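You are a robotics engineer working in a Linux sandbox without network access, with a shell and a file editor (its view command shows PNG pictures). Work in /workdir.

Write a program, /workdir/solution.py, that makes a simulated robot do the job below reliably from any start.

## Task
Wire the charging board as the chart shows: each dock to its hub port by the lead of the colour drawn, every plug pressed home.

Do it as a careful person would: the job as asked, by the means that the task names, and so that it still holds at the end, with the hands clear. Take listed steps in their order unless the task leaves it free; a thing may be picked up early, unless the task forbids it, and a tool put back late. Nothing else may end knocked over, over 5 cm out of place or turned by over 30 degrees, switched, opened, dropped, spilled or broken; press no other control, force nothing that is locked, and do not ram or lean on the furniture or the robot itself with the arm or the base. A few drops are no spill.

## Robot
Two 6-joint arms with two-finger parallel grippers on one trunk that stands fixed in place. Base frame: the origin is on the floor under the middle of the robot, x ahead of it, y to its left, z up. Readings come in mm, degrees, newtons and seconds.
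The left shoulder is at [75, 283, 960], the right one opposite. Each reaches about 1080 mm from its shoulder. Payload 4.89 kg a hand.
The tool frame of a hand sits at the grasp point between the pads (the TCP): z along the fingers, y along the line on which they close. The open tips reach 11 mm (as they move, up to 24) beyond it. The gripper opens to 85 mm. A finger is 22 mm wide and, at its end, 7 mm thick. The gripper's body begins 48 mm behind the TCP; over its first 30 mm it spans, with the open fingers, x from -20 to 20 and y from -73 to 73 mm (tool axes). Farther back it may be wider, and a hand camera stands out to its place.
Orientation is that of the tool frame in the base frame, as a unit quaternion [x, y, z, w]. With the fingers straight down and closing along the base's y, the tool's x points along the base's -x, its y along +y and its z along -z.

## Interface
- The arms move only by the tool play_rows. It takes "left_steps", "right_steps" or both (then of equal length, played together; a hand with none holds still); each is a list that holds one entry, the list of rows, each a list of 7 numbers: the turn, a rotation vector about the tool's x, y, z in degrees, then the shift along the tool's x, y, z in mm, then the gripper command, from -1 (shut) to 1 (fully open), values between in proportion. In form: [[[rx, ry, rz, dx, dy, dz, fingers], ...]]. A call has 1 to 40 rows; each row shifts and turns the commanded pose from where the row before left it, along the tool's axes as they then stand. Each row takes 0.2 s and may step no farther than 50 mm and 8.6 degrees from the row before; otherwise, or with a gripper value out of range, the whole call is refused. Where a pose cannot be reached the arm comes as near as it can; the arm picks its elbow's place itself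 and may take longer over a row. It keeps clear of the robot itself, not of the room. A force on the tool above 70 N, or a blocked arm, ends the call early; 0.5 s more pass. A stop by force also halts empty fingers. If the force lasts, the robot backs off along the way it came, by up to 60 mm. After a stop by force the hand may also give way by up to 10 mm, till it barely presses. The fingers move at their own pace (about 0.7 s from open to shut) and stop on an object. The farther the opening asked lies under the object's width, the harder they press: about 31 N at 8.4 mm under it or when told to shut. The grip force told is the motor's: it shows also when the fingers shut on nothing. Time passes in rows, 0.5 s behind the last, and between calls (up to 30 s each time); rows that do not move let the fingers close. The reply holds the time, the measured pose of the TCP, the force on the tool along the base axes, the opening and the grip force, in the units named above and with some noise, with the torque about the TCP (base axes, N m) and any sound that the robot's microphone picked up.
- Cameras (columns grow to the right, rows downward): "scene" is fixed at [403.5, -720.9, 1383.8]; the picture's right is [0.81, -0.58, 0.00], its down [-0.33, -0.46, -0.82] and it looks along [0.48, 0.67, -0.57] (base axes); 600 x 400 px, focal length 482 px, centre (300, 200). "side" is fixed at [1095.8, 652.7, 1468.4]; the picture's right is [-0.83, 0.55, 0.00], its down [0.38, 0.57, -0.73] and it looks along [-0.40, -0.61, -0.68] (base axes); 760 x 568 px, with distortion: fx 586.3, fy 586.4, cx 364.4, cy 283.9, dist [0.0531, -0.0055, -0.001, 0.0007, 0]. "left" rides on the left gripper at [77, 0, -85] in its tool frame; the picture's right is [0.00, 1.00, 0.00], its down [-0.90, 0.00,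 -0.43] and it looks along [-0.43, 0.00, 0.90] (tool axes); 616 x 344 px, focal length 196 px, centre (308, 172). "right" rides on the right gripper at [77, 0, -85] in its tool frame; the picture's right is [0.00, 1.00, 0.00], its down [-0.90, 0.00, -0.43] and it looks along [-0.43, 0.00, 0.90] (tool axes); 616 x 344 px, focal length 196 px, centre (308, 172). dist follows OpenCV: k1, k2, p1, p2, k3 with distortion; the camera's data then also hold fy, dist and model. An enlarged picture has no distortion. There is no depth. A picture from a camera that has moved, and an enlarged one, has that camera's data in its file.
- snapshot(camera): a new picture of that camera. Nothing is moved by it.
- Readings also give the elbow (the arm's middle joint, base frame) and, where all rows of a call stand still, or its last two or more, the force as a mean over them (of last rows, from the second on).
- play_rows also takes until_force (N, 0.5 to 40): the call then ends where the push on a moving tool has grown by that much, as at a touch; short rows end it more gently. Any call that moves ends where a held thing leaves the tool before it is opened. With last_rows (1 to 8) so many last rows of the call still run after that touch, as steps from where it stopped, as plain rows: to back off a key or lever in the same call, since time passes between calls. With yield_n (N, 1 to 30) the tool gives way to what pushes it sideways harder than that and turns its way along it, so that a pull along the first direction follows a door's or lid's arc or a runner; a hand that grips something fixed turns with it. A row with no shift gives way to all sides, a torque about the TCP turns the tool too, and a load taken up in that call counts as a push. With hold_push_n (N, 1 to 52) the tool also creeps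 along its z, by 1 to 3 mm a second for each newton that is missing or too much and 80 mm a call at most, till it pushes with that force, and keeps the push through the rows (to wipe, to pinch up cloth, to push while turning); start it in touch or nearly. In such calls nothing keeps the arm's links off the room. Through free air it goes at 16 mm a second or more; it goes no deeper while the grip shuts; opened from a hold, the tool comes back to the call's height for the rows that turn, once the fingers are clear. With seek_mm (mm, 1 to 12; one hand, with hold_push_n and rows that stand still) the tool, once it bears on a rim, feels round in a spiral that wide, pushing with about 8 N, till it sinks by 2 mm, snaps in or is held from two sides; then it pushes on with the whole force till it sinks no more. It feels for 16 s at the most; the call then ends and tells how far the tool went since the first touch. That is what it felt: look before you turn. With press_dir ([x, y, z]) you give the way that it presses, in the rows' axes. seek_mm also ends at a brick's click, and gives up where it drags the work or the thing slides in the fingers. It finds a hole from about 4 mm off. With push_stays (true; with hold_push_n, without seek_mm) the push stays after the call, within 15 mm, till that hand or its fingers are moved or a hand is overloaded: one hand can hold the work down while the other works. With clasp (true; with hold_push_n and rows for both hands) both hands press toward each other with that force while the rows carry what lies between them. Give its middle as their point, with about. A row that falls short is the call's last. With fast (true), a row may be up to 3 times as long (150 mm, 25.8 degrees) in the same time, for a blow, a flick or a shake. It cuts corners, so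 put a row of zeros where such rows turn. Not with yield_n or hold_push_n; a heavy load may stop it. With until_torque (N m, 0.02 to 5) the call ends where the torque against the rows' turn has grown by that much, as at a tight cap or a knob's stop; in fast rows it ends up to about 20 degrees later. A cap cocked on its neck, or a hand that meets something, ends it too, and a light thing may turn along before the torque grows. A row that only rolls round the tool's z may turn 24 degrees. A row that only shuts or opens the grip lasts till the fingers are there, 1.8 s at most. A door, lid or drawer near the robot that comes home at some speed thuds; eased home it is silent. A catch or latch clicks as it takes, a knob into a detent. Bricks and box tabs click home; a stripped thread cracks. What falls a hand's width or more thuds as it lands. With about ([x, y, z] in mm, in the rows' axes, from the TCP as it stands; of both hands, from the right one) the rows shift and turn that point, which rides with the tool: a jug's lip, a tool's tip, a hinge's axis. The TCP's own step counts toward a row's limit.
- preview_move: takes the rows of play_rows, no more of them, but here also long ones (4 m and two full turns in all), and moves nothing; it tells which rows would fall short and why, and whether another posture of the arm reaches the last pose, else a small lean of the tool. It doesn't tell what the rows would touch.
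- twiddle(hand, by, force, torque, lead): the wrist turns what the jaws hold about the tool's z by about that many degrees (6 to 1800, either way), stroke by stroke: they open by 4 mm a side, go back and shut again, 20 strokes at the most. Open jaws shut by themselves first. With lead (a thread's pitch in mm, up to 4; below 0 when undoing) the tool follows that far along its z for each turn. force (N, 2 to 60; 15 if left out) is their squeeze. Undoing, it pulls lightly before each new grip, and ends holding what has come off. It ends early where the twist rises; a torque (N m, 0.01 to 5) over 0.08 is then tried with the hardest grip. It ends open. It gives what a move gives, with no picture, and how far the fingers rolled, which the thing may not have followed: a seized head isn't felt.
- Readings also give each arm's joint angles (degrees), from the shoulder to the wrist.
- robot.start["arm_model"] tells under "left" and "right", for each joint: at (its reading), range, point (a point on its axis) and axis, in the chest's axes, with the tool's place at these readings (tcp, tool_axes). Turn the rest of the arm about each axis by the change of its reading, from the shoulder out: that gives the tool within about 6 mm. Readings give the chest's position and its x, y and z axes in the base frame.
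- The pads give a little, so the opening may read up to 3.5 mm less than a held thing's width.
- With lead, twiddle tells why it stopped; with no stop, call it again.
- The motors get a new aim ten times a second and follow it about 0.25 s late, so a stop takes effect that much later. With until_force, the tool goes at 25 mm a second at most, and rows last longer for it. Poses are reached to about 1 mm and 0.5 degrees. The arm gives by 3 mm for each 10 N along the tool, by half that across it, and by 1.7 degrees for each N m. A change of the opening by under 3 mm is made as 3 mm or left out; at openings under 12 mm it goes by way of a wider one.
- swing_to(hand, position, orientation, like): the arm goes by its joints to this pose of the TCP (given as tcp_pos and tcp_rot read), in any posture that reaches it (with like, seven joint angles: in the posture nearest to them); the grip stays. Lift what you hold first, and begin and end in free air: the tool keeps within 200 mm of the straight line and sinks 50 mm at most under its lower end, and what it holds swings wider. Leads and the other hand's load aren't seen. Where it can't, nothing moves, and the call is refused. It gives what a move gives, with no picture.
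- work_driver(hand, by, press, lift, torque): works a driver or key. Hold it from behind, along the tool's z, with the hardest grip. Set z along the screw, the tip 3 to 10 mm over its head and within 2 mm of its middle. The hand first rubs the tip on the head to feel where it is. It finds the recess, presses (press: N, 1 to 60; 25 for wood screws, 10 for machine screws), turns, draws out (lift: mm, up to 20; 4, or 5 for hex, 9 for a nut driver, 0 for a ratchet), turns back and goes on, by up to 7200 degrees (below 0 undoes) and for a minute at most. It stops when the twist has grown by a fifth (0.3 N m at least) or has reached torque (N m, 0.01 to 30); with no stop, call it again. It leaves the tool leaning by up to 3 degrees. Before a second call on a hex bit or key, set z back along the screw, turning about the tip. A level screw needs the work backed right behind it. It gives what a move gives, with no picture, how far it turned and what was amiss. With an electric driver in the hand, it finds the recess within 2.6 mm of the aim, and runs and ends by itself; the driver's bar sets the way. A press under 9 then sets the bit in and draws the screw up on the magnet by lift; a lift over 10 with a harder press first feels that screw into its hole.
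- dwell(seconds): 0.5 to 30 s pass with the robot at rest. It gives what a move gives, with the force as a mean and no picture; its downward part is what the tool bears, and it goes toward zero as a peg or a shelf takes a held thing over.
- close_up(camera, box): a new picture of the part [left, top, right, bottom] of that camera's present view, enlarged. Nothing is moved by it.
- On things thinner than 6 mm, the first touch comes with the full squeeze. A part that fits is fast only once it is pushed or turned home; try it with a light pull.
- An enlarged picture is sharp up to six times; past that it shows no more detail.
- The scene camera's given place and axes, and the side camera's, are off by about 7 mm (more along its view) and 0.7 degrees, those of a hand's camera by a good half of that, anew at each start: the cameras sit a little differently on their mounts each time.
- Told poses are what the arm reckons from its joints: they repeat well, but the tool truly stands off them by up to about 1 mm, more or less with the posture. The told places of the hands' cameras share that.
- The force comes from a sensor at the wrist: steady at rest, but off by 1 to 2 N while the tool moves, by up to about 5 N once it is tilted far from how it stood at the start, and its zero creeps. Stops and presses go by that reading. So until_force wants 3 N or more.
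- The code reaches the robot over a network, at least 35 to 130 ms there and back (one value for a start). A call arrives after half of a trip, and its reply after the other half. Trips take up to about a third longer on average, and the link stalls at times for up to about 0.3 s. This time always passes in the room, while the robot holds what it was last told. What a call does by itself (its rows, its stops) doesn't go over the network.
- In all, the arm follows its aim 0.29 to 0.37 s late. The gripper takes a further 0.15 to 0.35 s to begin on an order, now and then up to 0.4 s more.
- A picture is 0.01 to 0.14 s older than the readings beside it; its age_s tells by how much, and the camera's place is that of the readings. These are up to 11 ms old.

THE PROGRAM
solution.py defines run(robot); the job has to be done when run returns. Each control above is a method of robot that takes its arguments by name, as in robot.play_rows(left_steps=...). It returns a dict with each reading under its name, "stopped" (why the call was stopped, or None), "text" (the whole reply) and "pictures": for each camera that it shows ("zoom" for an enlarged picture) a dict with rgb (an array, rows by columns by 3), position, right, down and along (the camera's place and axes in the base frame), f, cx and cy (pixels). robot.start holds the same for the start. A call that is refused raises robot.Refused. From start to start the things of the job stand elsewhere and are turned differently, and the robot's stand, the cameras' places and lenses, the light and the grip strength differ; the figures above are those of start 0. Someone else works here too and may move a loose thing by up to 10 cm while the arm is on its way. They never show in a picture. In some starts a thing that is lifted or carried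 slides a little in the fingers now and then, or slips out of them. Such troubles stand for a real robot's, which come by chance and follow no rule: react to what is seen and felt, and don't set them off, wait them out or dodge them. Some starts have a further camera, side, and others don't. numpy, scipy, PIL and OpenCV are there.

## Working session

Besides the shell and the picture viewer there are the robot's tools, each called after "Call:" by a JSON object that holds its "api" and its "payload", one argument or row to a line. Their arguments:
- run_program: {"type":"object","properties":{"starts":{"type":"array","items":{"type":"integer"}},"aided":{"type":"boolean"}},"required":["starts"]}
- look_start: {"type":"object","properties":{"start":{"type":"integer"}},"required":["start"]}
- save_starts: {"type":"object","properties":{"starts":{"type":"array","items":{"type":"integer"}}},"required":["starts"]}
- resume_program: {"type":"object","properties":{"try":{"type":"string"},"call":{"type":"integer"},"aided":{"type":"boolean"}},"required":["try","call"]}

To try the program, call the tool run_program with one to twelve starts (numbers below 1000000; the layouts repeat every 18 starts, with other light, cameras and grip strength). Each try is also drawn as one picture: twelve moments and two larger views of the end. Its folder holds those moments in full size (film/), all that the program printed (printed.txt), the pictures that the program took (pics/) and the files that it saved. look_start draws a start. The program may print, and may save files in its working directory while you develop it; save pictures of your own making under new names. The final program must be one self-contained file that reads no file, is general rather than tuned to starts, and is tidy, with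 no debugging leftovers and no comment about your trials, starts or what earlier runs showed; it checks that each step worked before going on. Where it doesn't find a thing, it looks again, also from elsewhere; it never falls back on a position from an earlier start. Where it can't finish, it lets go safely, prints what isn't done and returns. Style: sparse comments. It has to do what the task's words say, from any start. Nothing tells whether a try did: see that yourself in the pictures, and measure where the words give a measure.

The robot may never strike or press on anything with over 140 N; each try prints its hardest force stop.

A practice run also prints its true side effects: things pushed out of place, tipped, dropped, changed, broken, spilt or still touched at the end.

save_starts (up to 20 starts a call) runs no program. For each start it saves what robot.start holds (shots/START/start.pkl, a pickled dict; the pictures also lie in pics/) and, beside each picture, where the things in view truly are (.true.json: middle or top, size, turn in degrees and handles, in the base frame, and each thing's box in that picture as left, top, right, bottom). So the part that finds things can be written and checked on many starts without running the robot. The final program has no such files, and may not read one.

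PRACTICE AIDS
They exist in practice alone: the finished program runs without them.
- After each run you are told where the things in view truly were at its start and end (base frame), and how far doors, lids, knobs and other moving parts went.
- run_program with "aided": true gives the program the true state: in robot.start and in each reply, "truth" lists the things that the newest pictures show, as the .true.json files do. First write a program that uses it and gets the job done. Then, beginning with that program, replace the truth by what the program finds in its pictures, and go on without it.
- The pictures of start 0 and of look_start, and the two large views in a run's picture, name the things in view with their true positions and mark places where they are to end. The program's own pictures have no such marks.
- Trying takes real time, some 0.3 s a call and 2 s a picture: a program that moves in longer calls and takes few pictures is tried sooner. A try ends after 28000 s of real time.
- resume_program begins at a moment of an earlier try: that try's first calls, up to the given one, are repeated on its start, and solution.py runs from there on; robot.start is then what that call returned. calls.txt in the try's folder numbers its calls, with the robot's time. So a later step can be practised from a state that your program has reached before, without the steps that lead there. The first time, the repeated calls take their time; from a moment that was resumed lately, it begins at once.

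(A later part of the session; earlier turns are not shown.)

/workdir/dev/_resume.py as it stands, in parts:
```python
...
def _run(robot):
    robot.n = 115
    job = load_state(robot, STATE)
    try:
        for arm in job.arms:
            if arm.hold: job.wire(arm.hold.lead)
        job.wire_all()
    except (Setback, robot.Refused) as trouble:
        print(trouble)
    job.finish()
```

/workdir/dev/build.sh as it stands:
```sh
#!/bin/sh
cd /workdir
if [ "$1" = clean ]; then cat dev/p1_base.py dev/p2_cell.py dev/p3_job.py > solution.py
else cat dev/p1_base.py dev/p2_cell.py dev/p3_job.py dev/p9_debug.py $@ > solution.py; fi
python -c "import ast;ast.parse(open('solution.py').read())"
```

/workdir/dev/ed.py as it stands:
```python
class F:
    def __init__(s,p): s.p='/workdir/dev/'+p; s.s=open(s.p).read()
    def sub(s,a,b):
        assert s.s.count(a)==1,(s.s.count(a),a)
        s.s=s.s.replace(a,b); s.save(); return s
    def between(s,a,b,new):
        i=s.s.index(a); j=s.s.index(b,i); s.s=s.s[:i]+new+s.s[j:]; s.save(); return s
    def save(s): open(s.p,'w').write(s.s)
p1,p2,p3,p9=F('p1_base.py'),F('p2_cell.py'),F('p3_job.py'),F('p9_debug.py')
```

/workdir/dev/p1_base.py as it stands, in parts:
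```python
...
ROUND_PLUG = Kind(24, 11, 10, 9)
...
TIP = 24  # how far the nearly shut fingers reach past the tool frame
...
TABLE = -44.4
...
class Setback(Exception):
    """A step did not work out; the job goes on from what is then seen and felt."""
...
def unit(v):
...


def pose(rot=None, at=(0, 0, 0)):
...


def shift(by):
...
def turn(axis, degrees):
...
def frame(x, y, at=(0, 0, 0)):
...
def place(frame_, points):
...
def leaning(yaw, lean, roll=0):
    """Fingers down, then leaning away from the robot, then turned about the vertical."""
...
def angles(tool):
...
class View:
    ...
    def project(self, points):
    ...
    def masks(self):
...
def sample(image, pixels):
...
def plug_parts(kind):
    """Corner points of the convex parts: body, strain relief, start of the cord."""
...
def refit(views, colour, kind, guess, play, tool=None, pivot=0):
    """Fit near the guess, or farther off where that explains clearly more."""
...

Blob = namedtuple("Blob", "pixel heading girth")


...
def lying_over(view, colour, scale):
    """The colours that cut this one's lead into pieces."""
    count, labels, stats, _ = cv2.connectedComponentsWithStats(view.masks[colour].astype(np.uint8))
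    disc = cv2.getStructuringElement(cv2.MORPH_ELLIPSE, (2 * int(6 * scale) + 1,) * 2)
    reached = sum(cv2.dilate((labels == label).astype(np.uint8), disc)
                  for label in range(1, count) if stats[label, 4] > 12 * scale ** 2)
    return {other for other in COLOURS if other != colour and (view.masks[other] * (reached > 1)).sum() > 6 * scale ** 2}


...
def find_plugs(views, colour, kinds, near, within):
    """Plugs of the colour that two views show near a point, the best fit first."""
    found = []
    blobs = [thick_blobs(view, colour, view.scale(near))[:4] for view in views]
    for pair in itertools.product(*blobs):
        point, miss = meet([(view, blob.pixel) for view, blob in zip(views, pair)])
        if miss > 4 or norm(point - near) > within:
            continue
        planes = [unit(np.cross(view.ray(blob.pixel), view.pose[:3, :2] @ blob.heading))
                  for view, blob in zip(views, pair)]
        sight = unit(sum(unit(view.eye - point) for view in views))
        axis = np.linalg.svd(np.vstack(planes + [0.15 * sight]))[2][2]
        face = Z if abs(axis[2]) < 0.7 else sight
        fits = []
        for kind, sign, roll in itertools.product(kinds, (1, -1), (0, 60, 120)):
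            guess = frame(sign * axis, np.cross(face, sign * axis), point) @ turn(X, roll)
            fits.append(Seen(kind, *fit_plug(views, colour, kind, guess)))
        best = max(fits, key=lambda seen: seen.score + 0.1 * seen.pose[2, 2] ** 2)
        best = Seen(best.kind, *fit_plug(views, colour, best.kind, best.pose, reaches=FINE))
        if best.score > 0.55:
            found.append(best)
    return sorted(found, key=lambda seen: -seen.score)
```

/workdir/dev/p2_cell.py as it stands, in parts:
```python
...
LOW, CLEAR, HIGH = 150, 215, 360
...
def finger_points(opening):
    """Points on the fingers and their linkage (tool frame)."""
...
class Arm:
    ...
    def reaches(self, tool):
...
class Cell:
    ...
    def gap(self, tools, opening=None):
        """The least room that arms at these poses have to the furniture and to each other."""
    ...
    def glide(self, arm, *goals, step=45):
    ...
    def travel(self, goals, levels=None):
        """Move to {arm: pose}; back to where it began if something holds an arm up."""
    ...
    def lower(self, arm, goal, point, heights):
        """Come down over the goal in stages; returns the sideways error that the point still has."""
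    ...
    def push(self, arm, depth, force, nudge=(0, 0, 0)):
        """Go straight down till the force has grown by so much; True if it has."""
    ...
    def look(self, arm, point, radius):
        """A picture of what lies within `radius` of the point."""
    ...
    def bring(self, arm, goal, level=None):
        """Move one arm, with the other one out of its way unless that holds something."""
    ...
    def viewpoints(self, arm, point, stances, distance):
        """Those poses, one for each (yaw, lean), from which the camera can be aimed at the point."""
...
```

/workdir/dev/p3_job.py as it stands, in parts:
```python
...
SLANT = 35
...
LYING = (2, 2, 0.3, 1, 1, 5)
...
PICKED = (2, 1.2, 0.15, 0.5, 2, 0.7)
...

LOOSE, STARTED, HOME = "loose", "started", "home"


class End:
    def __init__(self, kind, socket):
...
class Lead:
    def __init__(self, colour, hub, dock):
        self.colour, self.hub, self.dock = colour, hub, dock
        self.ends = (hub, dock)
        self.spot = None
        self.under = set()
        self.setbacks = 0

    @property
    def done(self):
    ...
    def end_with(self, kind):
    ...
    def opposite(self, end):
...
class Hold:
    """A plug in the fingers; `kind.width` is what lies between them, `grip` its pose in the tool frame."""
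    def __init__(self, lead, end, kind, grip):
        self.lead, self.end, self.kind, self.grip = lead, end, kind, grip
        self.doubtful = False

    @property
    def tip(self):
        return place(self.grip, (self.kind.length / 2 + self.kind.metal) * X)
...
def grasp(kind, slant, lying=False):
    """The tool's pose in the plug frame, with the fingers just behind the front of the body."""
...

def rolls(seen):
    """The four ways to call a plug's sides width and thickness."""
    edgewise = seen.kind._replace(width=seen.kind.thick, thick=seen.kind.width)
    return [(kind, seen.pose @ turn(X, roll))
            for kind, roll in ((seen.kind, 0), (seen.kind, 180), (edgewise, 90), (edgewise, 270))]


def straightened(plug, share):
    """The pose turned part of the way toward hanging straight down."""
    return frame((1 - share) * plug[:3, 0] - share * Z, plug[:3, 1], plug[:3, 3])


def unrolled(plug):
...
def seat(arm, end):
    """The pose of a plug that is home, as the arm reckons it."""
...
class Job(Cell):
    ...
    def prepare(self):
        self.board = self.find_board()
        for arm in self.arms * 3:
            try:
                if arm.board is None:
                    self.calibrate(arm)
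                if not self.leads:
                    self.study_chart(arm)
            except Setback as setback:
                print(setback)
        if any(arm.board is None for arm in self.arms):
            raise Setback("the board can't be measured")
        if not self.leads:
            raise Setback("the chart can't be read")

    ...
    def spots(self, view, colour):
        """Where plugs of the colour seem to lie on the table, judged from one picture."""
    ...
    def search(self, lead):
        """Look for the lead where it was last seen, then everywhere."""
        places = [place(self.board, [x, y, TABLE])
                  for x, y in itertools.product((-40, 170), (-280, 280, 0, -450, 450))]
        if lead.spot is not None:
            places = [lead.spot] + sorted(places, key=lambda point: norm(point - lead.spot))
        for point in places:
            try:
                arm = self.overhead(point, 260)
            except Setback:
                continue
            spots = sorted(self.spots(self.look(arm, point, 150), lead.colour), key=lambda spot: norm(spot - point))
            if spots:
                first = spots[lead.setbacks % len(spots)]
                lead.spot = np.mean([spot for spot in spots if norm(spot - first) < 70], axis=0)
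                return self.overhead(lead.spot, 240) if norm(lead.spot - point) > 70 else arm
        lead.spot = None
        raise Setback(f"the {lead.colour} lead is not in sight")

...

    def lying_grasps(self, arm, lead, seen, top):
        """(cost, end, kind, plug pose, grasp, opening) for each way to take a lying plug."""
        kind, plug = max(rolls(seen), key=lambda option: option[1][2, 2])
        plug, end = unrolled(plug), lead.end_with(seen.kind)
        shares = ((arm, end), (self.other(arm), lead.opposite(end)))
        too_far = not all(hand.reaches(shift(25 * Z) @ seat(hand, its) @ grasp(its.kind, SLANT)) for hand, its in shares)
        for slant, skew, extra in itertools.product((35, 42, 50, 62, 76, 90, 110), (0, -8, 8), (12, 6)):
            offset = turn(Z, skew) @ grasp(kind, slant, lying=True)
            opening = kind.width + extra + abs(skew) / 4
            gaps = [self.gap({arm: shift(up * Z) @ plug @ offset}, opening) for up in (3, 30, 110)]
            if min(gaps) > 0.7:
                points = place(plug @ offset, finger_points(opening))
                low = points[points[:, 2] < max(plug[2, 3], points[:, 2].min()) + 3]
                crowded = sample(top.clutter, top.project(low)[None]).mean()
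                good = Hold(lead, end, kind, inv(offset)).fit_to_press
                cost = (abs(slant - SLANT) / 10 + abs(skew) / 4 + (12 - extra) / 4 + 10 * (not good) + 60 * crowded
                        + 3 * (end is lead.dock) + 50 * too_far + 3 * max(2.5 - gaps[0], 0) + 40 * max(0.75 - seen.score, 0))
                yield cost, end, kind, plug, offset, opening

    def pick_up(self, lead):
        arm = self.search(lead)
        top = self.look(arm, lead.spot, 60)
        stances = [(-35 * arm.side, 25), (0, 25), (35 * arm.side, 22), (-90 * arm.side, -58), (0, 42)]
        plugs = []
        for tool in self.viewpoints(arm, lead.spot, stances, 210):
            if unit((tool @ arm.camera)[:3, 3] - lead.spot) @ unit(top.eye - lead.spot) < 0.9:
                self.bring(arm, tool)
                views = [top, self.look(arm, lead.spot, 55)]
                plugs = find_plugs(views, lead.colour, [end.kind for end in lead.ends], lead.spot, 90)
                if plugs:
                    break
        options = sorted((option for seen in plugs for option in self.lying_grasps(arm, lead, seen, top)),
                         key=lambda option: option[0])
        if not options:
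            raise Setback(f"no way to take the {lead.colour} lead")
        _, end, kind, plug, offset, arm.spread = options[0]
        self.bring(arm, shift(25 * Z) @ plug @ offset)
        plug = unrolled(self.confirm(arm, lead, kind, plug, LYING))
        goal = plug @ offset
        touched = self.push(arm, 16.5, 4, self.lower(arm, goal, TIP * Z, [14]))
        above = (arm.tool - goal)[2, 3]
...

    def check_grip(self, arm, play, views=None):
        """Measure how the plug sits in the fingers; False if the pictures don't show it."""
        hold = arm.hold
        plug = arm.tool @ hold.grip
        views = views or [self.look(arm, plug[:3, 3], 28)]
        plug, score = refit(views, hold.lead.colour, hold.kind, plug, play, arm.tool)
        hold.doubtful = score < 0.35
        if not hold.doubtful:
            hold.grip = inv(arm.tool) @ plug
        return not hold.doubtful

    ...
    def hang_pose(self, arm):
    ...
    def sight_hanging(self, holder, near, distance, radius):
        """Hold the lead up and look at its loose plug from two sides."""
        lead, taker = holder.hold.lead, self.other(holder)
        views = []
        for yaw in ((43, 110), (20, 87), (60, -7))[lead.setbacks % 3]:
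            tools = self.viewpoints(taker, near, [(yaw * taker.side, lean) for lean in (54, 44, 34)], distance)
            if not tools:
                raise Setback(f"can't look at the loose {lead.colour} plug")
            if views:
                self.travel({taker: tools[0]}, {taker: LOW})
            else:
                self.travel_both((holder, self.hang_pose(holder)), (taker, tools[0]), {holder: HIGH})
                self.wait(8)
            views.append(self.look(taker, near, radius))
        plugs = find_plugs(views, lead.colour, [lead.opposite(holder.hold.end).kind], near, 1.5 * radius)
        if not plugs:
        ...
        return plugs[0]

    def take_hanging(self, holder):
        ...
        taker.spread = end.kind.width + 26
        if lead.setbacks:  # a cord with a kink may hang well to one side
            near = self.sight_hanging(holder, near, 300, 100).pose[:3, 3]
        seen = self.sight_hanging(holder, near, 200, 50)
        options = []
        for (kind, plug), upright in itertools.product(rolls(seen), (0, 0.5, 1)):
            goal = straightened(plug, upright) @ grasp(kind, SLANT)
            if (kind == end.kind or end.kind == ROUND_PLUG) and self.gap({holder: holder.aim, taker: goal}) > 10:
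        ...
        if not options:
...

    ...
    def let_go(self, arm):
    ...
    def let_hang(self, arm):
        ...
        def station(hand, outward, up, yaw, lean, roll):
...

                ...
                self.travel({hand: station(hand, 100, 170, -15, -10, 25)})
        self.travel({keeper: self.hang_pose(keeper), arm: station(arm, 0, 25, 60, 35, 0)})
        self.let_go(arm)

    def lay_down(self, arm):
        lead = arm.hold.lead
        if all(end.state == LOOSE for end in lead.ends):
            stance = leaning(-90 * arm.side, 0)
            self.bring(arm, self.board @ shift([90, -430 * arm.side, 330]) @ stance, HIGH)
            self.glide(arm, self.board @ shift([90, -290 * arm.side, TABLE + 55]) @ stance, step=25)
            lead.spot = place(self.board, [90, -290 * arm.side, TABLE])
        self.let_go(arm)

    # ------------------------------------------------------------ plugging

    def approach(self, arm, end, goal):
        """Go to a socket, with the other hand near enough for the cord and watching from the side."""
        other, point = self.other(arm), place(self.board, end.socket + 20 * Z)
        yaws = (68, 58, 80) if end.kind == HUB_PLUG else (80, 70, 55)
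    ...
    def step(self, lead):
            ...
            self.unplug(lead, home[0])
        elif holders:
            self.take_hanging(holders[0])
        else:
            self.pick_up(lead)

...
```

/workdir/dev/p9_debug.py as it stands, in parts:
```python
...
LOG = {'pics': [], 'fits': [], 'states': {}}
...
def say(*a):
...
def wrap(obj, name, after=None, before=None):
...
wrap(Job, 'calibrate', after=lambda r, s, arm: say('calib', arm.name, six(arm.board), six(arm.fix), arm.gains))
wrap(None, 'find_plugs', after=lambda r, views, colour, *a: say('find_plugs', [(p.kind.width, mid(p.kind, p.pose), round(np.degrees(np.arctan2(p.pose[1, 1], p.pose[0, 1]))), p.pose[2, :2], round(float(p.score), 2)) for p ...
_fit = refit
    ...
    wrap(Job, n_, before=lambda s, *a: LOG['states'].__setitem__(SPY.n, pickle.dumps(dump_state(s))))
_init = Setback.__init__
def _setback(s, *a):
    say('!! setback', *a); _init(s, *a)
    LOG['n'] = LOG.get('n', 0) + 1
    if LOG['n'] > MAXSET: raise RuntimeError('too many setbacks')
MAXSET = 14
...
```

```bash
cd /workdir && cp dev/p1_base.py dev/old_p1.txt && cp dev/p2_cell.py dev/old_p2.txt && cp dev/p3_job.py dev/old_p3.txt && python - <<'E'
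exec(open('dev/ed.py').read())
p1.sub('''Blob = namedtuple("Blob", "pixel heading girth")
''','''def facing(views, colour, kind, plug):
    """Toward 1 where the colour goes on behind the body, toward -1 where it goes on in front."""
    ahead = np.outer(kind.length / 2 + np.arange(2, 7), X)
    return np.mean([sign * sample(view.masks[colour], view.project(place(plug, -sign * ahead))[None]).mean()
                    for view in views for sign in (1, -1)]) * 2


Blob = namedtuple("Blob", "pixel heading girth")
''')
p1.sub('''        best = max(fits, key=lambda seen: seen.score + 0.1 * seen.pose[2, 2] ** 2)
''','''        best = max(fits, key=lambda seen: seen.score + 0.1 * seen.pose[2, 2] ** 2
                   + 0.15 * facing(views, colour, seen.kind, seen.pose))
''')
p1.sub('''        if best.score > 0.55:
''','''        if best.score > 0.55 and facing(views, colour, best.kind, best.pose) > 0:
''')
p1.sub("(2 * int(6 * scale) + 1,) * 2","(2 * int(10 * scale) + 1,) * 2")

p3.sub('''        self.under = set()
        self.setbacks = 0
''','''        self.under = set()
        self.picks = []
        self.searches = self.setbacks = 0
''')
p3.sub('''        self.doubtful = False

''','''        self.doubtful = False
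        self.offers = 0

''')
p3.between('def rolls(seen):','def straightened','''def rolls(kind, plug):
    """The four ways to call a plug's sides width and thickness."""
    edgewise = kind._replace(width=kind.thick, thick=kind.width)
    return [(sides, plug @ turn(X, roll)) for sides, roll in ((kind, 0), (kind, 180), (edgewise, 90), (edgewise, 270))]


''')
p3.sub('''                first = spots[lead.setbacks % len(spots)]
''','''                first = spots[lead.searches % len(spots)]
                lead.searches += 1
''')
p3.between('    def lying_grasps','    def check_grip','''    def lying_grasps(self, arm, lead, seen, top):
        """The ways to take a lying plug; those that were tried before cost more."""
        kind, plug = max(rolls(seen.kind, seen.pose), key=lambda option: option[1][2, 2])
        end, level, flat = lead.end_with(seen.kind), unrolled(plug), abs(plug[2, 1]) < 0.26
        plug = level if flat else plug
        breadth = np.ptp(place(inv(level) @ plug, plug_parts(kind)[0])[:, 1])
        too_far = not all(hand.reaches(shift(25 * Z) @ seat(hand, its) @ grasp(its.kind, SLANT))
                          for hand, its in ((arm, end), (self.other(arm), lead.opposite(end))))
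        base = (3 * (end is lead.dock) + 50 * too_far + 40 * max(0.75 - seen.score, 0)
                + 12 * sum(tried is end for tried, _ in lead.picks))
        for slant, skew, extra in itertools.product((35, 42, 50, 62, 76, 90, 110), (0, -8, 8), (12, 6)):
            offset = turn(Z, skew) @ grasp(kind, slant, lying=True)
            opening = breadth + extra + abs(skew) / 4
            gaps = [self.gap({arm: shift(up * Z) @ level @ offset}, opening) for up in (3, 30, 110)]
            if min(gaps) > 0.7:
                points = place(level @ offset, finger_points(opening))
                low = points[points[:, 2] < max(plug[2, 3], points[:, 2].min()) + 3]
                crowded = sample(top.clutter, top.project(low)[None]).mean()
                good = Hold(lead, end, kind, inv(offset)).fit_to_press and (flat or seen.kind == ROUND_PLUG)
                cost = (base + abs(slant - SLANT) / 10 + abs(skew) / 4 + (12 - extra) / 4 + 10 * (not good)
                        + 60 * crowded + 3 * max(2.5 - gaps[0], 0) + 6 * lead.picks.count((end, slant)))
                yield Pick(cost, end, slant, kind, plug, offset, opening)

    def plan_pick(self, arm, lead):
        top = self.look(arm, lead.spot, 60)
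        stances = [(-35 * arm.side, 25), (0, 25), (35 * arm.side, 22), (-90 * arm.side, -58), (0, 42)]
        for tool in self.viewpoints(arm, lead.spot, stances, 210):
            if unit((tool @ arm.camera)[:3, 3] - lead.spot) @ unit(top.eye - lead.spot) < 0.9:
                self.bring(arm, tool)
                views = [top, self.look(arm, lead.spot, 55)]
                plugs = find_plugs(views, lead.colour, [end.kind for end in lead.ends], lead.spot, 90)
                picks = [pick for seen in plugs for pick in self.lying_grasps(arm, lead, seen, top)]
                if picks:
                    return min(picks, key=lambda pick: pick.cost)
        raise Setback(f"no way to take the {lead.colour} lead")

    def pick_up(self, lead):
        arm = self.search(lead)
        pick = self.plan_pick(arm, lead)
        lead.picks.append((pick.end, pick.slant))
        arm.spread = pick.opening
        self.bring(arm, shift(25 * Z) @ unrolled(pick.plug) @ pick.offset)
        plug = self.confirm(arm, lead, pick.kind, pick.plug, LYING)
        goal = unrolled(plug) @ pick.offset
        touched = self.push(arm, 16.5, 4, self.lower(arm, goal, TIP * Z, [14]))
        above = (arm.tool - goal)[2, 3]
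        if above > 2.5:
            touched = self.push(arm, above + 2.5, 5)
            above = (arm.tool - goal)[2, 3]
        if above > pick.kind.thick / 2:
            self.glide(arm, shift(30 * Z) @ arm.aim)
            raise Setback("the fingers have met something")
        if touched and abs(above) < 2.5:
            plug = shift(above * Z) @ plug
        self.close_on(arm, lead, pick.end, pick.kind, plug, PICKED)
        self.peel(arm)

    def peel(self, arm):
        """Lift the plug back over its own cord, which then slips out of any lead lying across it."""
        other, plug = self.other(arm), inv(self.board) @ arm.tool @ arm.hold.grip
        x, y, _ = plug[:3, 3]
        for back, inward in itertools.product((130, 60, 0), (0, 60, 120)):
            top = np.clip(plug[:2, 3] - back * plug[:2, 0], [min(x, -60), min(y, 240) if y > 0 else -600],
                          [200, max(y, -240) if y < 0 else 600])
            way = self.board[:3, :2] @ (top - [x, y])
            goals = [shift(along * way + up * Z - inward * up / 450 * X) @ arm.aim
                     for along, up in ((0, 40), (0.45, 110), (1, 200), (1, 450))]
            if all(self.gap({arm: goal, other: other.aim}) > 3 for goal in goals):
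                return self.glide(arm, *goals, step=30)

    def confirm(self, arm, lead, kind, plug, play):
        """A last look, from just before the grasp."""
        view = self.look(arm, plug[:3, 3], 32)
        plug, score = refit([view], lead.colour, kind, plug, play)
        if score < 0.45 or facing([view], lead.colour, kind, plug) < -0.3:
            raise Setback(f"the {lead.colour} plug is not where it was")
        return plug

    def close_on(self, arm, lead, end, kind, plug, play):
        opening = arm.spread
        self.grip(arm, 0)
        measured = arm.opening
        grips = [(sides, inv(arm.tool) @ rolled) for sides, rolled in rolls(kind, plug)
                 if abs(measured - sides.width) < 2.2]
        if not grips:
            self.grip(arm, max(opening, measured + 6))
            self.glide(arm, arm.aim @ shift(-40 * Z))
            raise Setback(f"the fingers have closed to {measured} mm, not on the {lead.colour} plug")
        kind, grip = min(grips, key=lambda option: option[1][1, 1])
        arm.hold = Hold(lead, end, kind, frame(grip[:3, 0] * [1, 0, 1], -Y, grip[:3, 3] * [1, 0, 1]))
        self.check_grip(arm, play)

''')
p3.sub('''LOOSE, STARTED, HOME = "loose", "started", "home"
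''','''LOOSE, STARTED, HOME = "loose", "started", "home"

Pick = namedtuple("Pick", "cost end slant kind plug offset opening")
''')
p3.sub("for yaw in ((43, 110), (20, 87), (60, -7))[lead.setbacks % 3]:","for yaw in ((43, 110), (20, 87), (60, -7))[(holder.hold.offers - 1) % 3]:")
p3.sub('''        if lead.setbacks:  # a cord with a kink may hang well to one side
''','''        holder.hold.offers += 1
        if lead.setbacks:  # a cord with a kink may hang well to one side
''')
p3.sub('''        options = []
        for (kind, plug), upright in itertools.product(rolls(seen), (0, 0.5, 1)):
''','''        options, most = [], min(25 / max(np.degrees(np.arccos(-seen.pose[2, 0])), 1), 1)
        for (kind, plug), upright in itertools.product(rolls(seen.kind, seen.pose), (0, most / 2, most)):
''')
p3.sub('''        self.travel({keeper: self.hang_pose(keeper), arm: station(arm, 0, 25, 60, 35, 0)})
''','''        lean = np.clip(arm.hold.slant, SLANT, 60)
        lowest = station(arm, 0, 25 + abs(arm.hold.slant - lean) / 3, 60, lean, 0)
        self.travel({keeper: self.hang_pose(keeper), arm: lowest})
''')
p3.between('    def lay_down','    # ------------------------------------------------------------ plugging','''    def lay_down(self, arm):
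        """Lay the lead out beside the board, the hanging plug first."""
        lead = arm.hold.lead
        if all(end.state == LOOSE for end in lead.ends):
            hand = leaning(-90 * arm.side, SLANT - 90) @ shift(-arm.hold.grip[:3, 3])
            way = [shift(place(self.board, [60, -out * arm.side, TABLE + up])) @ hand
                   for out, up in ((400, 440), (400, 320), (350, 150), (290, 60))]
            self.bring(arm, way[0], HIGH)
            self.glide(arm, *way[1:], step=25)
            self.push(arm, self.gap({arm: arm.aim}) - 3, 4)
            lead.spot = place(self.board, [60, -460 * arm.side, TABLE])
        self.let_go(arm)

''')
p3.sub('''        elif holders:
            self.take_hanging(holders[0])
''','''        elif holders and holders[0].hold.offers < 3:
            self.take_hanging(holders[0])
        elif holders:
            self.lay_down(holders[0])
''')
E
grep -n "hang_pose" -A4 dev/p3_job.py | head -20; sed -n 1,60p dev/h.py
```

```text
344:    def hang_pose(self, arm):
345-        rise = np.radians(arm.hold.slant - SLANT)
346-        at = self.handover + [0, DROOP[0] * np.cos(rise) * arm.side, DROOP[1] + 30 * np.sin(rise)]
347-        return shift(at) @ leaning(-90 * arm.side, SLANT - 90) @ shift(-arm.hold.grip[:3, 3])
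348-
--
360:                self.travel_both((holder, self.hang_pose(holder)), (taker, tools[0]), {holder: HIGH})
361-                self.wait(8)
362-            views.append(self.look(taker, near, radius))
363-        plugs = find_plugs(views, lead.colour, [lead.opposite(holder.hold.end).kind], near, 1.5 * radius)
364-        if not plugs:
--
422:        self.travel({keeper: self.hang_pose(keeper), arm: lowest})
423-        self.let_go(arm)
424-
425-    def lay_down(self, arm):
426-        """Lay the lead out beside the board, the hanging plug first."""
import sys,pickle,time
sys.path.insert(0,'/workdir/dev')
from pics import load,folder
exec(open('/workdir/dev/p1_base.py').read()+open('/workdir/dev/p2_cell.py').read()+open('/workdir/dev/p3_job.py').read())
np.set_printoptions(precision=2,suppress=True,linewidth=150)
def six(T): return np.concatenate([T[:3, 3], Rotation.from_matrix(T[:3, :3]).as_euler('xyz', degrees=True)])
def draw(v,plug,kind,r=30,out=400):
    c=v.project(plug[:3,3]); k=out/(2*r*v.scale(plug[:3,3]))
    M=np.array([[k,0,out/2-k*c[0]],[0,k,out/2-k*c[1]]])
    im=cv2.warpAffine((v.rgb*255).astype(np.uint8),M,(out,out),flags=cv2.INTER_CUBIC)
    pts,_=outline(v,plug,kind)
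    for p in v.project(pts): cv2.circle(im,tuple(int(x) for x in np.round(M@[*p,1])),1,(255,255,0),-1)
    return im[:,:,::-1]
def fixes(run):
    import glob,re
    t=open(folder(run)+'/printed.txt').read(); F={};B={}
    for m in re.finditer(r'calib (\w+) \[(.*?)\] \[(.*?)\]',t):
        for D,g in((B,2),(F,3)):
            x=np.array(m.group(g).split(),float); D[m.group(1)]=pose(Rotation.from_euler('xyz',x[3:],degrees=True).as_matrix(),x[:3])
    return F,B
def logged(run):
    import glob
    L=pickle.load(open(folder(run)+'/log.pkl','rb')); P=load(run)
    for f in L['fits']:
        vs=[]
        for (n,T),g in zip(f['views'],f.get('gains',[1,1])):
            v=View(P[n],np.eye(4),g); v.pose=T; v.n=n; vs.append(v)
        f['views']=vs; f['kind']=Kind(*f['kind'])
    return L['fits']
def draw2(v,plug,kind,tool=None,r=26,out=260,text=''):
    c=v.project(plug[:3,3]); k=out/(2*r*v.scale(plug[:3,3]))
    M=np.array([[k,0,out/2-k*c[0]],[0,k,out/2-k*c[1]]])
    im=cv2.warpAffine((v.rgb**0.7*255).astype(np.uint8),M,(out,out),flags=cv2.INTER_CUBIC)
    pts,_=outline(v,plug,kind)
    keep=clear_of_fingers(pts,v.eye,tool,kind.width) if tool is not None and len(pts) else np.ones(len(pts),bool)
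    for p,g in zip(v.project(pts),keep): cv2.circle(im,tuple(int(x) for x in np.round(M@[*p,1])),1 if g else 0,(255,255,0) if g else (0,255,255),-1)
    cv2.putText(im,text,(2,12),0,0.42,(255,255,255),1)
    return im[:,:,::-1]
def sheet(ims,cols,name='/workdir/v/m.png'):
    ims=list(ims)
    while len(ims)%cols: ims.append(ims[0]*0)
    cv2.imwrite(name,np.vstack([np.hstack(ims[i:i+cols]) for i in range(0,len(ims),cols)]))
```

```bash
cd /workdir && python - <<'E'
exec(open('dev/ed.py').read())
p3.between('''        other, plug = self.other(arm), inv(self.board)''','''            goals = [shift(along''','''        other, plug = self.other(arm), inv(self.board) @ arm.tool @ arm.hold.grip
        x, y, side = plug[0, 3], plug[1, 3], np.sign(plug[1, 3])
        for back, inward in itertools.product((130, 60, 0), (0, 60, 120)):
            far = place(plug, -back * X)
            way = self.board[:3, :2] @ [np.clip(far[0], min(x, -60), 200) - x,
                                        side * max(side * far[1], min(abs(y), 240)) - y]
''')
p3.sub('''            except Setback as setback:
                print(setback)
                lead.setbacks += 1
''','''            except (Setback, np.linalg.LinAlgError, cv2.error) as setback:
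                print(setback)
                lead.setbacks += 1
''')
p3.sub('''    except (Setback, robot.Refused) as trouble:
        print(trouble)
''','''    except Exception as trouble:
        print("giving up:", trouble)
''')
p9.sub('''_init = Setback.__init__
''','''def traced(name):
    f = getattr(Job, name)
    def w(*a, **k):
        try: return f(*a, **k)
        except Setback: raise
        except Exception:
            traceback.print_exc(file=__import__('sys').stdout); raise
    setattr(Job, name, w)
for n_ in ('prepare', 'survey', 'step', 'inspect', 'empty_hands'): traced(n_)
wrap(Job, 'plan_pick', after=lambda r, s, arm, lead: say('  pick', 'hub' if r.end is lead.hub else 'dock', 'cost %.1f slant %d open %.1f' % (r.cost, r.slant, r.opening), 'width', r.kind.width, 'roll %.2f' % r.plug[2, 1], 'tool', angles(unrolled(r.plug) @ r.offset)))
_init = Setback.__init__
''')
p9.sub("    if LOG['n'] > MAXSET: raise RuntimeError('too many setbacks')","    if LOG['n'] == MAXSET + 1: raise RuntimeError('too many setbacks')")
p9.sub("round(float(p.score), 2)) for p in r]","round(float(p.score), 2), round(float(facing(views, colour, p.kind, p.pose)), 2)) for p in r]")
E
dev/build.sh && cat dev/t26.py | head -40
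```

```text
exec(open('/workdir/dev/h.py').read())
ims=[]
want={'17_2':[43,359],'17_3':[139,170,188,238],'17_4':[125,129]}
for run,ns in want.items():
    for f in logged(run):
        if f['n'] in ns:
            ns.remove(f['n'])
            p,s=refit(f['views'],f['colour'],f['kind'],f['guess'],f['play'],f['tool'])
            print(run,f['n'],'old',six(inv(f['guess'])@f['out'][0]),'new',six(inv(f['guess'])@p),'tipdiff',place(inv(f['out'][0])@p,[20,0,0])-[20,0,0],'%.2f'%s, 'grip',(inv(f['tool'])@p)[:3,3])
            for v in f['views']:
                ims+= [draw2(v,f['out'][0],f['kind'],f['tool'],r=20,out=260,text=f"{run} {f['n']} old"),draw2(v,p,f['kind'],f['tool'],r=20,out=260,text='new')]
sheet(ims,6)
```

Call:
{"api": "run_program", "payload": {
  "starts": [8,11,13]
}}

```text
start 8: the program ran to its end; ended at 90 s after 41 calls; force stops 0; side effects: none; picture: runs/022_start8/film.png
truly, at the start (base frame, mm): red lead middle [679.0, -324.0, 742.0]; red plug middle [659.0, -227.0, 744.0], turned 0.0 degrees; red plug middle [701.0, -231.0, 744.0], turned -1.0 degrees; green lead middle [612.0, 347.0, 742.0]; green plug middle [566.0, 260.0, 744.0], turned 164.0 degrees; green plug middle [606.0, 248.0, 745.0], turned 164.0 degrees; blue lead middle [757.0, -371.0, 742.0]; blue plug middle [762.0, -273.0, 744.0], turned -13.0 degrees; blue plug middle [797.0, -285.0, 744.0], turned -15.0 degrees; orange lead middle [816.0, 405.0, 743.0]; orange plug middle [843.0, 307.0, 744.0], turned -158.0 degrees; orange plug middle [860.0, 326.0, 745.0], turned -165.0 degrees; purple lead middle [769.0, 409.0, 743.0]; purple plug middle [719.0, 332.0, 744.0], turned 169.0 degrees; purple plug middle [763.0, 306.0, 744.0], turned 166.0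 degrees
truly, at the end (base frame, mm): red lead middle [648.0, -353.0, 743.0]; red plug middle [721.0, -254.0, 746.0], turned -46.0 degrees; red plug middle [730.0, -363.0, 744.0], turned -43.0 degrees; green lead middle [612.0, 347.0, 742.0]; green plug middle [566.0, 260.0, 744.0], turned 164.0 degrees; green plug middle [606.0, 248.0, 745.0], turned 164.0 degrees; blue lead middle [760.0, -372.0, 742.0]; blue plug middle [763.0, -274.0, 744.0], turned -9.0 degrees; blue plug middle [797.0, -285.0, 744.0], turned -15.0 degrees; orange lead middle [816.0, 405.0, 743.0]; orange plug middle [843.0, 307.0, 744.0], turned -158.0 degrees; orange plug middle [860.0, 326.0, 745.0], turned -165.0 degrees; purple lead middle [769.0, 409.0, 743.0]; purple plug middle [719.0, 332.0, 744.0], turned 169.0 degrees; purple plug middle [763.0, 306.0, 744.0], turned 166.0 degrees
0.17 784.1    0.     0.    -0.23] [ 2.63 -0.94 -0.64 -0.03 -0.33  0.01] [1.04 1.   0.96]
chart: red from dock 1 to port 2
chart: orange from dock 4 to port 3
chart: green from dock 2 to port 1
chart: blue from dock 3 to port 5
chart: purple from dock 5 to port 4
[18 44s] calib left [663.67  40.57 784.43   0.     0.    -0.14] [-0.26  1.01  0.76 -0.01 -0.43  0.19] [0.99 1.   1.01]
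[22 55s] survey [('red', array([ 659.  , -227.28,  744.03]), set()), ('orange', array([843.65, 307.6 , 744.03]), {'purple'}), ('green', array([566.25, 261.17, 744.03]), set()), ('blue', array([ 762.26, -274.07,  744.03]), set()), ('purple', array([719.38, 333.  , 744.03]), {'orange'})]
[22 55s] == pick_up  red
[27 59s] find_plugs [(13, array([ 701.16, -230.54,  743.79]), 179, array([-0.01, -0.08]), 0.87, 1.0), (17, array([ 659.27, -226.64,  744.32]), 180, array([0.  , 0.03]), 0.87, 1.0)] []
[27 59s]   pick hub cost 0.0 slant 35 open 28.9 width 17 roll -0.00 tool [-90.2 -55.1   0. ]
[29 64s]   fit 1 red 17 moved [ 0.07 -0.08 -0.01  0.   -0.01 -0.35] score 0.98 cov 1.00
[31 67s]   push 4 True nudge [-0.75  0.11  0.  ] tool [ 659.4 -242.9  762.3] err [0.97 0.27 0.  ] F [-1.3, 2.5, 0.7] 
[33 68s]   fit 1 red 17 moved [ 0.23 -0.31 -0.    0.   -0.02 -0.01] score 0.91 cov 1.00
[33 68s]    right open 16.8 25.8 grip [-5.85  0.31 24.31] slant 34.8 front 9.4 fit True
Traceback (most recent call last):
  File "solution.py", line 1504, in w
    try: return f(*a, **k)
                ~^^^^^^^^^
  File "solution.py", line 1436, in w
    if before: before(*a, **k)
               ~~~~~~^^^^^^^^^
  File "solution.py", line 1500, in <lambda>
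    wrap(Job, n_, before=lambda s, *a: LOG['states'].__setitem__(SPY.n, pickle.dumps(dump_state(s))))
                                                                        ~~~~~~~~~~~~^^^^^^^^^^^^^^^
_pickle.PicklingError: Can't pickle <class '<run_path>.End'>: import of module '<run_path>' failed
giving up: Can't pickle <class '<run_path>.End'>: import of module '<run_path>' failed
[34 73s] == lay_down right red
[37 84s]   push 4 False nudge 0 tool [ 723.5 -266.1  765.4] err [ 0.86  0.04 -0.41] F [-1.3, 2.3, -0.1] tip [  60.21 -310.44  -37.44]
not done: the red lead (hub plug loose, dock plug loose)
not done: the orange lead (hub plug loose, dock plug loose)
not done: the green lead (hub plug loose, dock plug loose)
not done: the blue lead (hub plug loose, dock plug loose)
not done: the purple lead (hub plug loose, dock plug loose)
[41 90s] END pics 17 cpu 14

start 11: the program ran to its end; ended at 80 s after 37 calls; force stops 0; side effects: cb red lead a on the floor; cb red lead b on the floor; picture: runs/022_start11/film.png
truly, at the start (base frame, mm): red lead middle [647.0, -482.0, 742.0]; red plug middle [596.0, -399.0, 744.0], turned 19.0 degrees; red plug middle [636.0, -385.0, 744.0], turned 19.0 degrees; green lead middle [657.0, 276.0, 743.0]; green plug middle [620.0, 186.0, 744.0], turned 170.0 degrees; green plug middle [661.0, 177.0, 745.0], turned 172.0 degrees; blue lead middle [779.0, -461.0, 742.0]; blue plug middle [784.0, -364.0, 744.0], turned -16.0 degrees; blue plug middle [825.0, -376.0, 744.0], turned -16.0 degrees; orange lead middle [953.0, 151.0, 742.0]; orange plug middle [935.0, 55.0, 744.0], turned -178.0 degrees; orange plug middle [977.0, 56.0, 745.0], turned -178.0 degrees; purple lead middle [711.0, 302.0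, 743.0]; purple plug middle [728.0, 210.0, 744.0], turned -157.0 degrees; purple plug middle [767.0, 220.0, 744.0], turned -156.0 degrees
truly, at the end (base frame, mm): red lead middle [422.0, -726.0, 4.0]; red plug middle [441.0, -626.0, 6.0], turned -161.0 degrees; red plug middle [348.0, -648.0, 4.0], turned -159.0 degrees; green lead middle [657.0, 276.0, 743.0]; green plug middle [620.0, 186.0, 744.0], turned 170.0 degrees; green plug middle [661.0, 177.0, 745.0], turned 172.0 degrees; blue lead middle [779.0, -461.0, 742.0]; blue plug middle [784.0, -364.0, 744.0], turned -16.0 degrees; blue plug middle [825.0, -376.0, 744.0], turned -16.0 degrees; orange lead middle [953.0, 151.0, 742.0]; orange plug middle [935.0, 55.0, 744.0], turned -178.0 degrees; orange plug middle [977.0, 56.0, 745.0], turned -178.0 degrees; purple lead middle [711.0, 302.0, 743.0]; purple plug middle [728.0, 210.0, 744.0], turned -157.0 degrees; purple plug middle [767.0, 220.0, 744.0], turned -156.0 degrees
713.37 -110.15  784.54    0.      0.      0.07] [-2.59 -1.44  2.91 -0.43 -0.32 -0.51] [1.   0.99 1.  ]
chart: red from dock 1 to port 2
chart: orange from dock 4 to port 3
chart: green from dock 2 to port 1
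chart: blue from dock 3 to port 5
chart: purple from dock 5 to port 4
[18 46s] calib left [ 713.6  -110.9   783.26    0.      0.      0.3 ] [ 0.52  1.03 12.1   0.08  0.63 -0.64] [0.99 0.99 1.01]
[22 56s] survey [('red', array([ 594.02, -399.42,  742.86]), set()), ('orange', array([933.99,  56.36, 742.86]), set()), ('green', array([618.77, 185.41, 742.86]), {'purple'}), ('blue', array([ 783.45, -364.79,  742.86]), set()), ('purple', array([726.21, 210.01, 742.86]), {'green'})]
[22 56s] == pick_up  red
[27 61s] find_plugs [(13, array([ 634.93, -385.07,  745.11]), -161, array([ 0.01, -0.07]), 0.84, 1.0), (17, array([ 595.3 , -398.78,  745.52]), -161, array([ 0.03, -0.08]), 0.83, 1.0)] []
[27 61s]   pick hub cost 0.0 slant 35 open 28.9 width 17 roll -0.00 tool [-70.64 -56.46   0.  ]
[29 66s]   fit 1 red 17 moved [-0.27  0.31 -0.01  0.01 -0.   -0.36] score 0.89 cov 0.99
[31 69s]   push 4 True nudge [-1.41 -0.1   0.  ] tool [ 599.9 -415.3  762.3] err [0.64 0.14 0.  ] F [3.3, 0.6, 3.5] 
[33 70s]   fit 1 red 17 moved [ 0.54  0.48 -0.    0.   -0.02 -0.03] score 0.86 cov 0.99
[33 70s]    right open 16.8 43.8 grip [-5.53 -0.48 24.55] slant 34.9 front 9.0 fit True
Traceback (most recent call last):
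  File "solution.py", line 1504, in w
    try: return f(*a, **k)
                ~^^^^^^^^^
  File "solution.py", line 1436, in w
    if before: before(*a, **k)
               ~~~~~~^^^^^^^^^
  File "solution.py", line 1500, in <lambda>
    wrap(Job, n_, before=lambda s, *a: LOG['states'].__setitem__(SPY.n, pickle.dumps(dump_state(s))))
                                                                        ~~~~~~~~~~~~^^^^^^^^^^^^^^^
_pickle.PicklingError: Can't pickle <class '<run_path>.End'>: import of module '<run_path>' failed
giving up: Can't pickle <class '<run_path>.End'>: import of module '<run_path>' failed
[34 75s] == lay_down right red
[34 75s] !! setback no free way for the arms
[35 76s]    ~ heard: thud, thud
[36 80s]    ~ heard: thud, thud
not done: the red lead (hub plug loose, dock plug loose)
not done: the orange lead (hub plug loose, dock plug loose)
not done: the green lead (hub plug loose, dock plug loose)
not done: the blue lead (hub plug loose, dock plug loose)
not done: the purple lead (hub plug loose, dock plug loose)
[37 80s] END pics 17 cpu 15

start 13: the program ran to its end; ended at 97 s after 41 calls; force stops 0; side effects: none; picture: runs/022_start13/film.png
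truly, at the start (base frame, mm): red lead middle [602.0, -284.0, 742.0]; red plug middle [555.0, -198.0, 744.0], turned 16.0 degrees; red plug middle [595.0, -187.0, 744.0], turned 16.0 degrees; green lead middle [599.0, 447.0, 742.0]; green plug middle [605.0, 349.0, 744.0], turned -164.0 degrees; green plug middle [646.0, 360.0, 746.0], turned -164.0 degrees; blue lead middle [694.0, -294.0, 742.0]; blue plug middle [687.0, -197.0, 744.0], turned -9.0 degrees; blue plug middle [729.0, -204.0, 744.0], turned -9.0 degrees; orange lead middle [832.0, 437.0, 742.0]; orange plug middle [781.0, 353.0, 744.0], turned 161.0 degrees; orange plug middle [821.0, 340.0, 745.0], turned 161.0 degrees; purple lead middle [656.0, 339.0, 743.0]; purple plug middle [605.0, 267.0, 744.0], turned -147.0 degrees; purple plug middle [640.0, 290.0, 744.0], turned -147.0 degrees
truly, at the end (base frame, mm): red lead middle [653.0, -355.0, 744.0]; red plug middle [726.0, -252.0, 750.0], turned -45.0 degrees; red plug middle [738.0, -448.0, 744.0], turned -122.0 degrees; green lead middle [599.0, 447.0, 742.0]; green plug middle [605.0, 349.0, 744.0], turned -164.0 degrees; green plug middle [646.0, 360.0, 746.0], turned -164.0 degrees; blue lead middle [700.0, -294.0, 742.0]; blue plug middle [687.0, -197.0, 744.0], turned -9.0 degrees; blue plug middle [731.0, -203.0, 744.0], turned 1.0 degrees; orange lead middle [832.0, 437.0, 742.0]; orange plug middle [781.0, 353.0, 744.0], turned 161.0 degrees; orange plug middle [821.0, 340.0, 745.0], turned 161.0 degrees; purple lead middle [656.0, 339.0, 743.0]; purple plug middle [605.0, 267.0, 744.0], turned -147.0 degrees; purple plug middle [640.0, 290.0, 744.0], turned -147.0 degrees
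92  39.64 784.73   0.     0.    -0.19] [-5.89 -0.2  -7.04 -0.06  0.36  0.2 ] [1.03 0.99 0.98]
chart: red from dock 1 to port 2
chart: orange from dock 4 to port 3
chart: green from dock 2 to port 1
chart: blue from dock 3 to port 5
chart: purple from dock 5 to port 4
[18 46s] calib left [664.4   39.08 783.7    0.     0.    -0.16] [ 2.73 -5.49  5.7   0.09  0.3   0.15] [1.   0.99 1.01]
[22 56s] survey [('red', array([ 551.99, -197.78,  743.3 ]), set()), ('orange', array([782.23, 352.79, 743.3 ]), set()), ('green', array([605.48, 349.49, 743.3 ]), set()), ('blue', array([ 685.76, -196.98,  743.3 ]), set()), ('purple', array([604.7 , 267.06, 743.3 ]), set())]
[22 56s] == pick_up  red
[27 63s] find_plugs [(13, array([ 593.81, -187.21,  744.19]), -164, array([-0.  , -0.08]), 0.87, 1.0), (17, array([ 553.24, -198.78,  744.85]), -164, array([-0.01,  0.05]), 0.86, 1.0)] []
[27 63s]   pick hub cost 0.0 slant 35 open 28.9 width 17 roll 0.00 tool [-74.03 -54.5    0.  ]
[29 69s]   fit 1 red 17 moved [ 0.15 -0.68 -0.01  0.02 -0.01 -0.05] score 0.97 cov 1.00
[31 72s]   push 4 True nudge [-0.68  0.46  0.  ] tool [ 558.4 -214.1  763. ] err [ 0.7  -0.23  0.  ] F [-0.9, 0.5, 1.8] 
[33 74s]   fit 1 red 17 moved [ 0.17  0.41 -0.    0.   -0.01 -0.04] score 0.94 cov 1.00
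[33 74s]    right open 16.8 33.2 grip [-5.72 -0.41 24.41] slant 35.0 front 9.3 fit True
Traceback (most recent call last):
  File "solution.py", line 1504, in w
    try: return f(*a, **k)
                ~^^^^^^^^^
  File "solution.py", line 1436, in w
    if before: before(*a, **k)
               ~~~~~~^^^^^^^^^
  File "solution.py", line 1500, in <lambda>
    wrap(Job, n_, before=lambda s, *a: LOG['states'].__setitem__(SPY.n, pickle.dumps(dump_state(s))))
                                                                        ~~~~~~~~~~~~^^^^^^^^^^^^^^^
_pickle.PicklingError: Can't pickle <class '<run_path>.End'>: import of module '<run_path>' failed
giving up: Can't pickle <class '<run_path>.End'>: import of module '<run_path>' failed
[34 78s] == lay_down right red
[37 90s]   push 4 False nudge 0 tool [ 724.1 -267.7  765.4] err [0.11 0.1  0.32] F [-1.2, 0.7, 3.1] tip [  61.76 -311.43  -38.04]
not done: the red lead (hub plug loose, dock plug loose)
not done: the orange lead (hub plug loose, dock plug loose)
not done: the green lead (hub plug loose, dock plug loose)
not done: the blue lead (hub plug loose, dock plug loose)
not done: the purple lead (hub plug loose, dock plug loose)
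[41 97s] END pics 17 cpu 15
```

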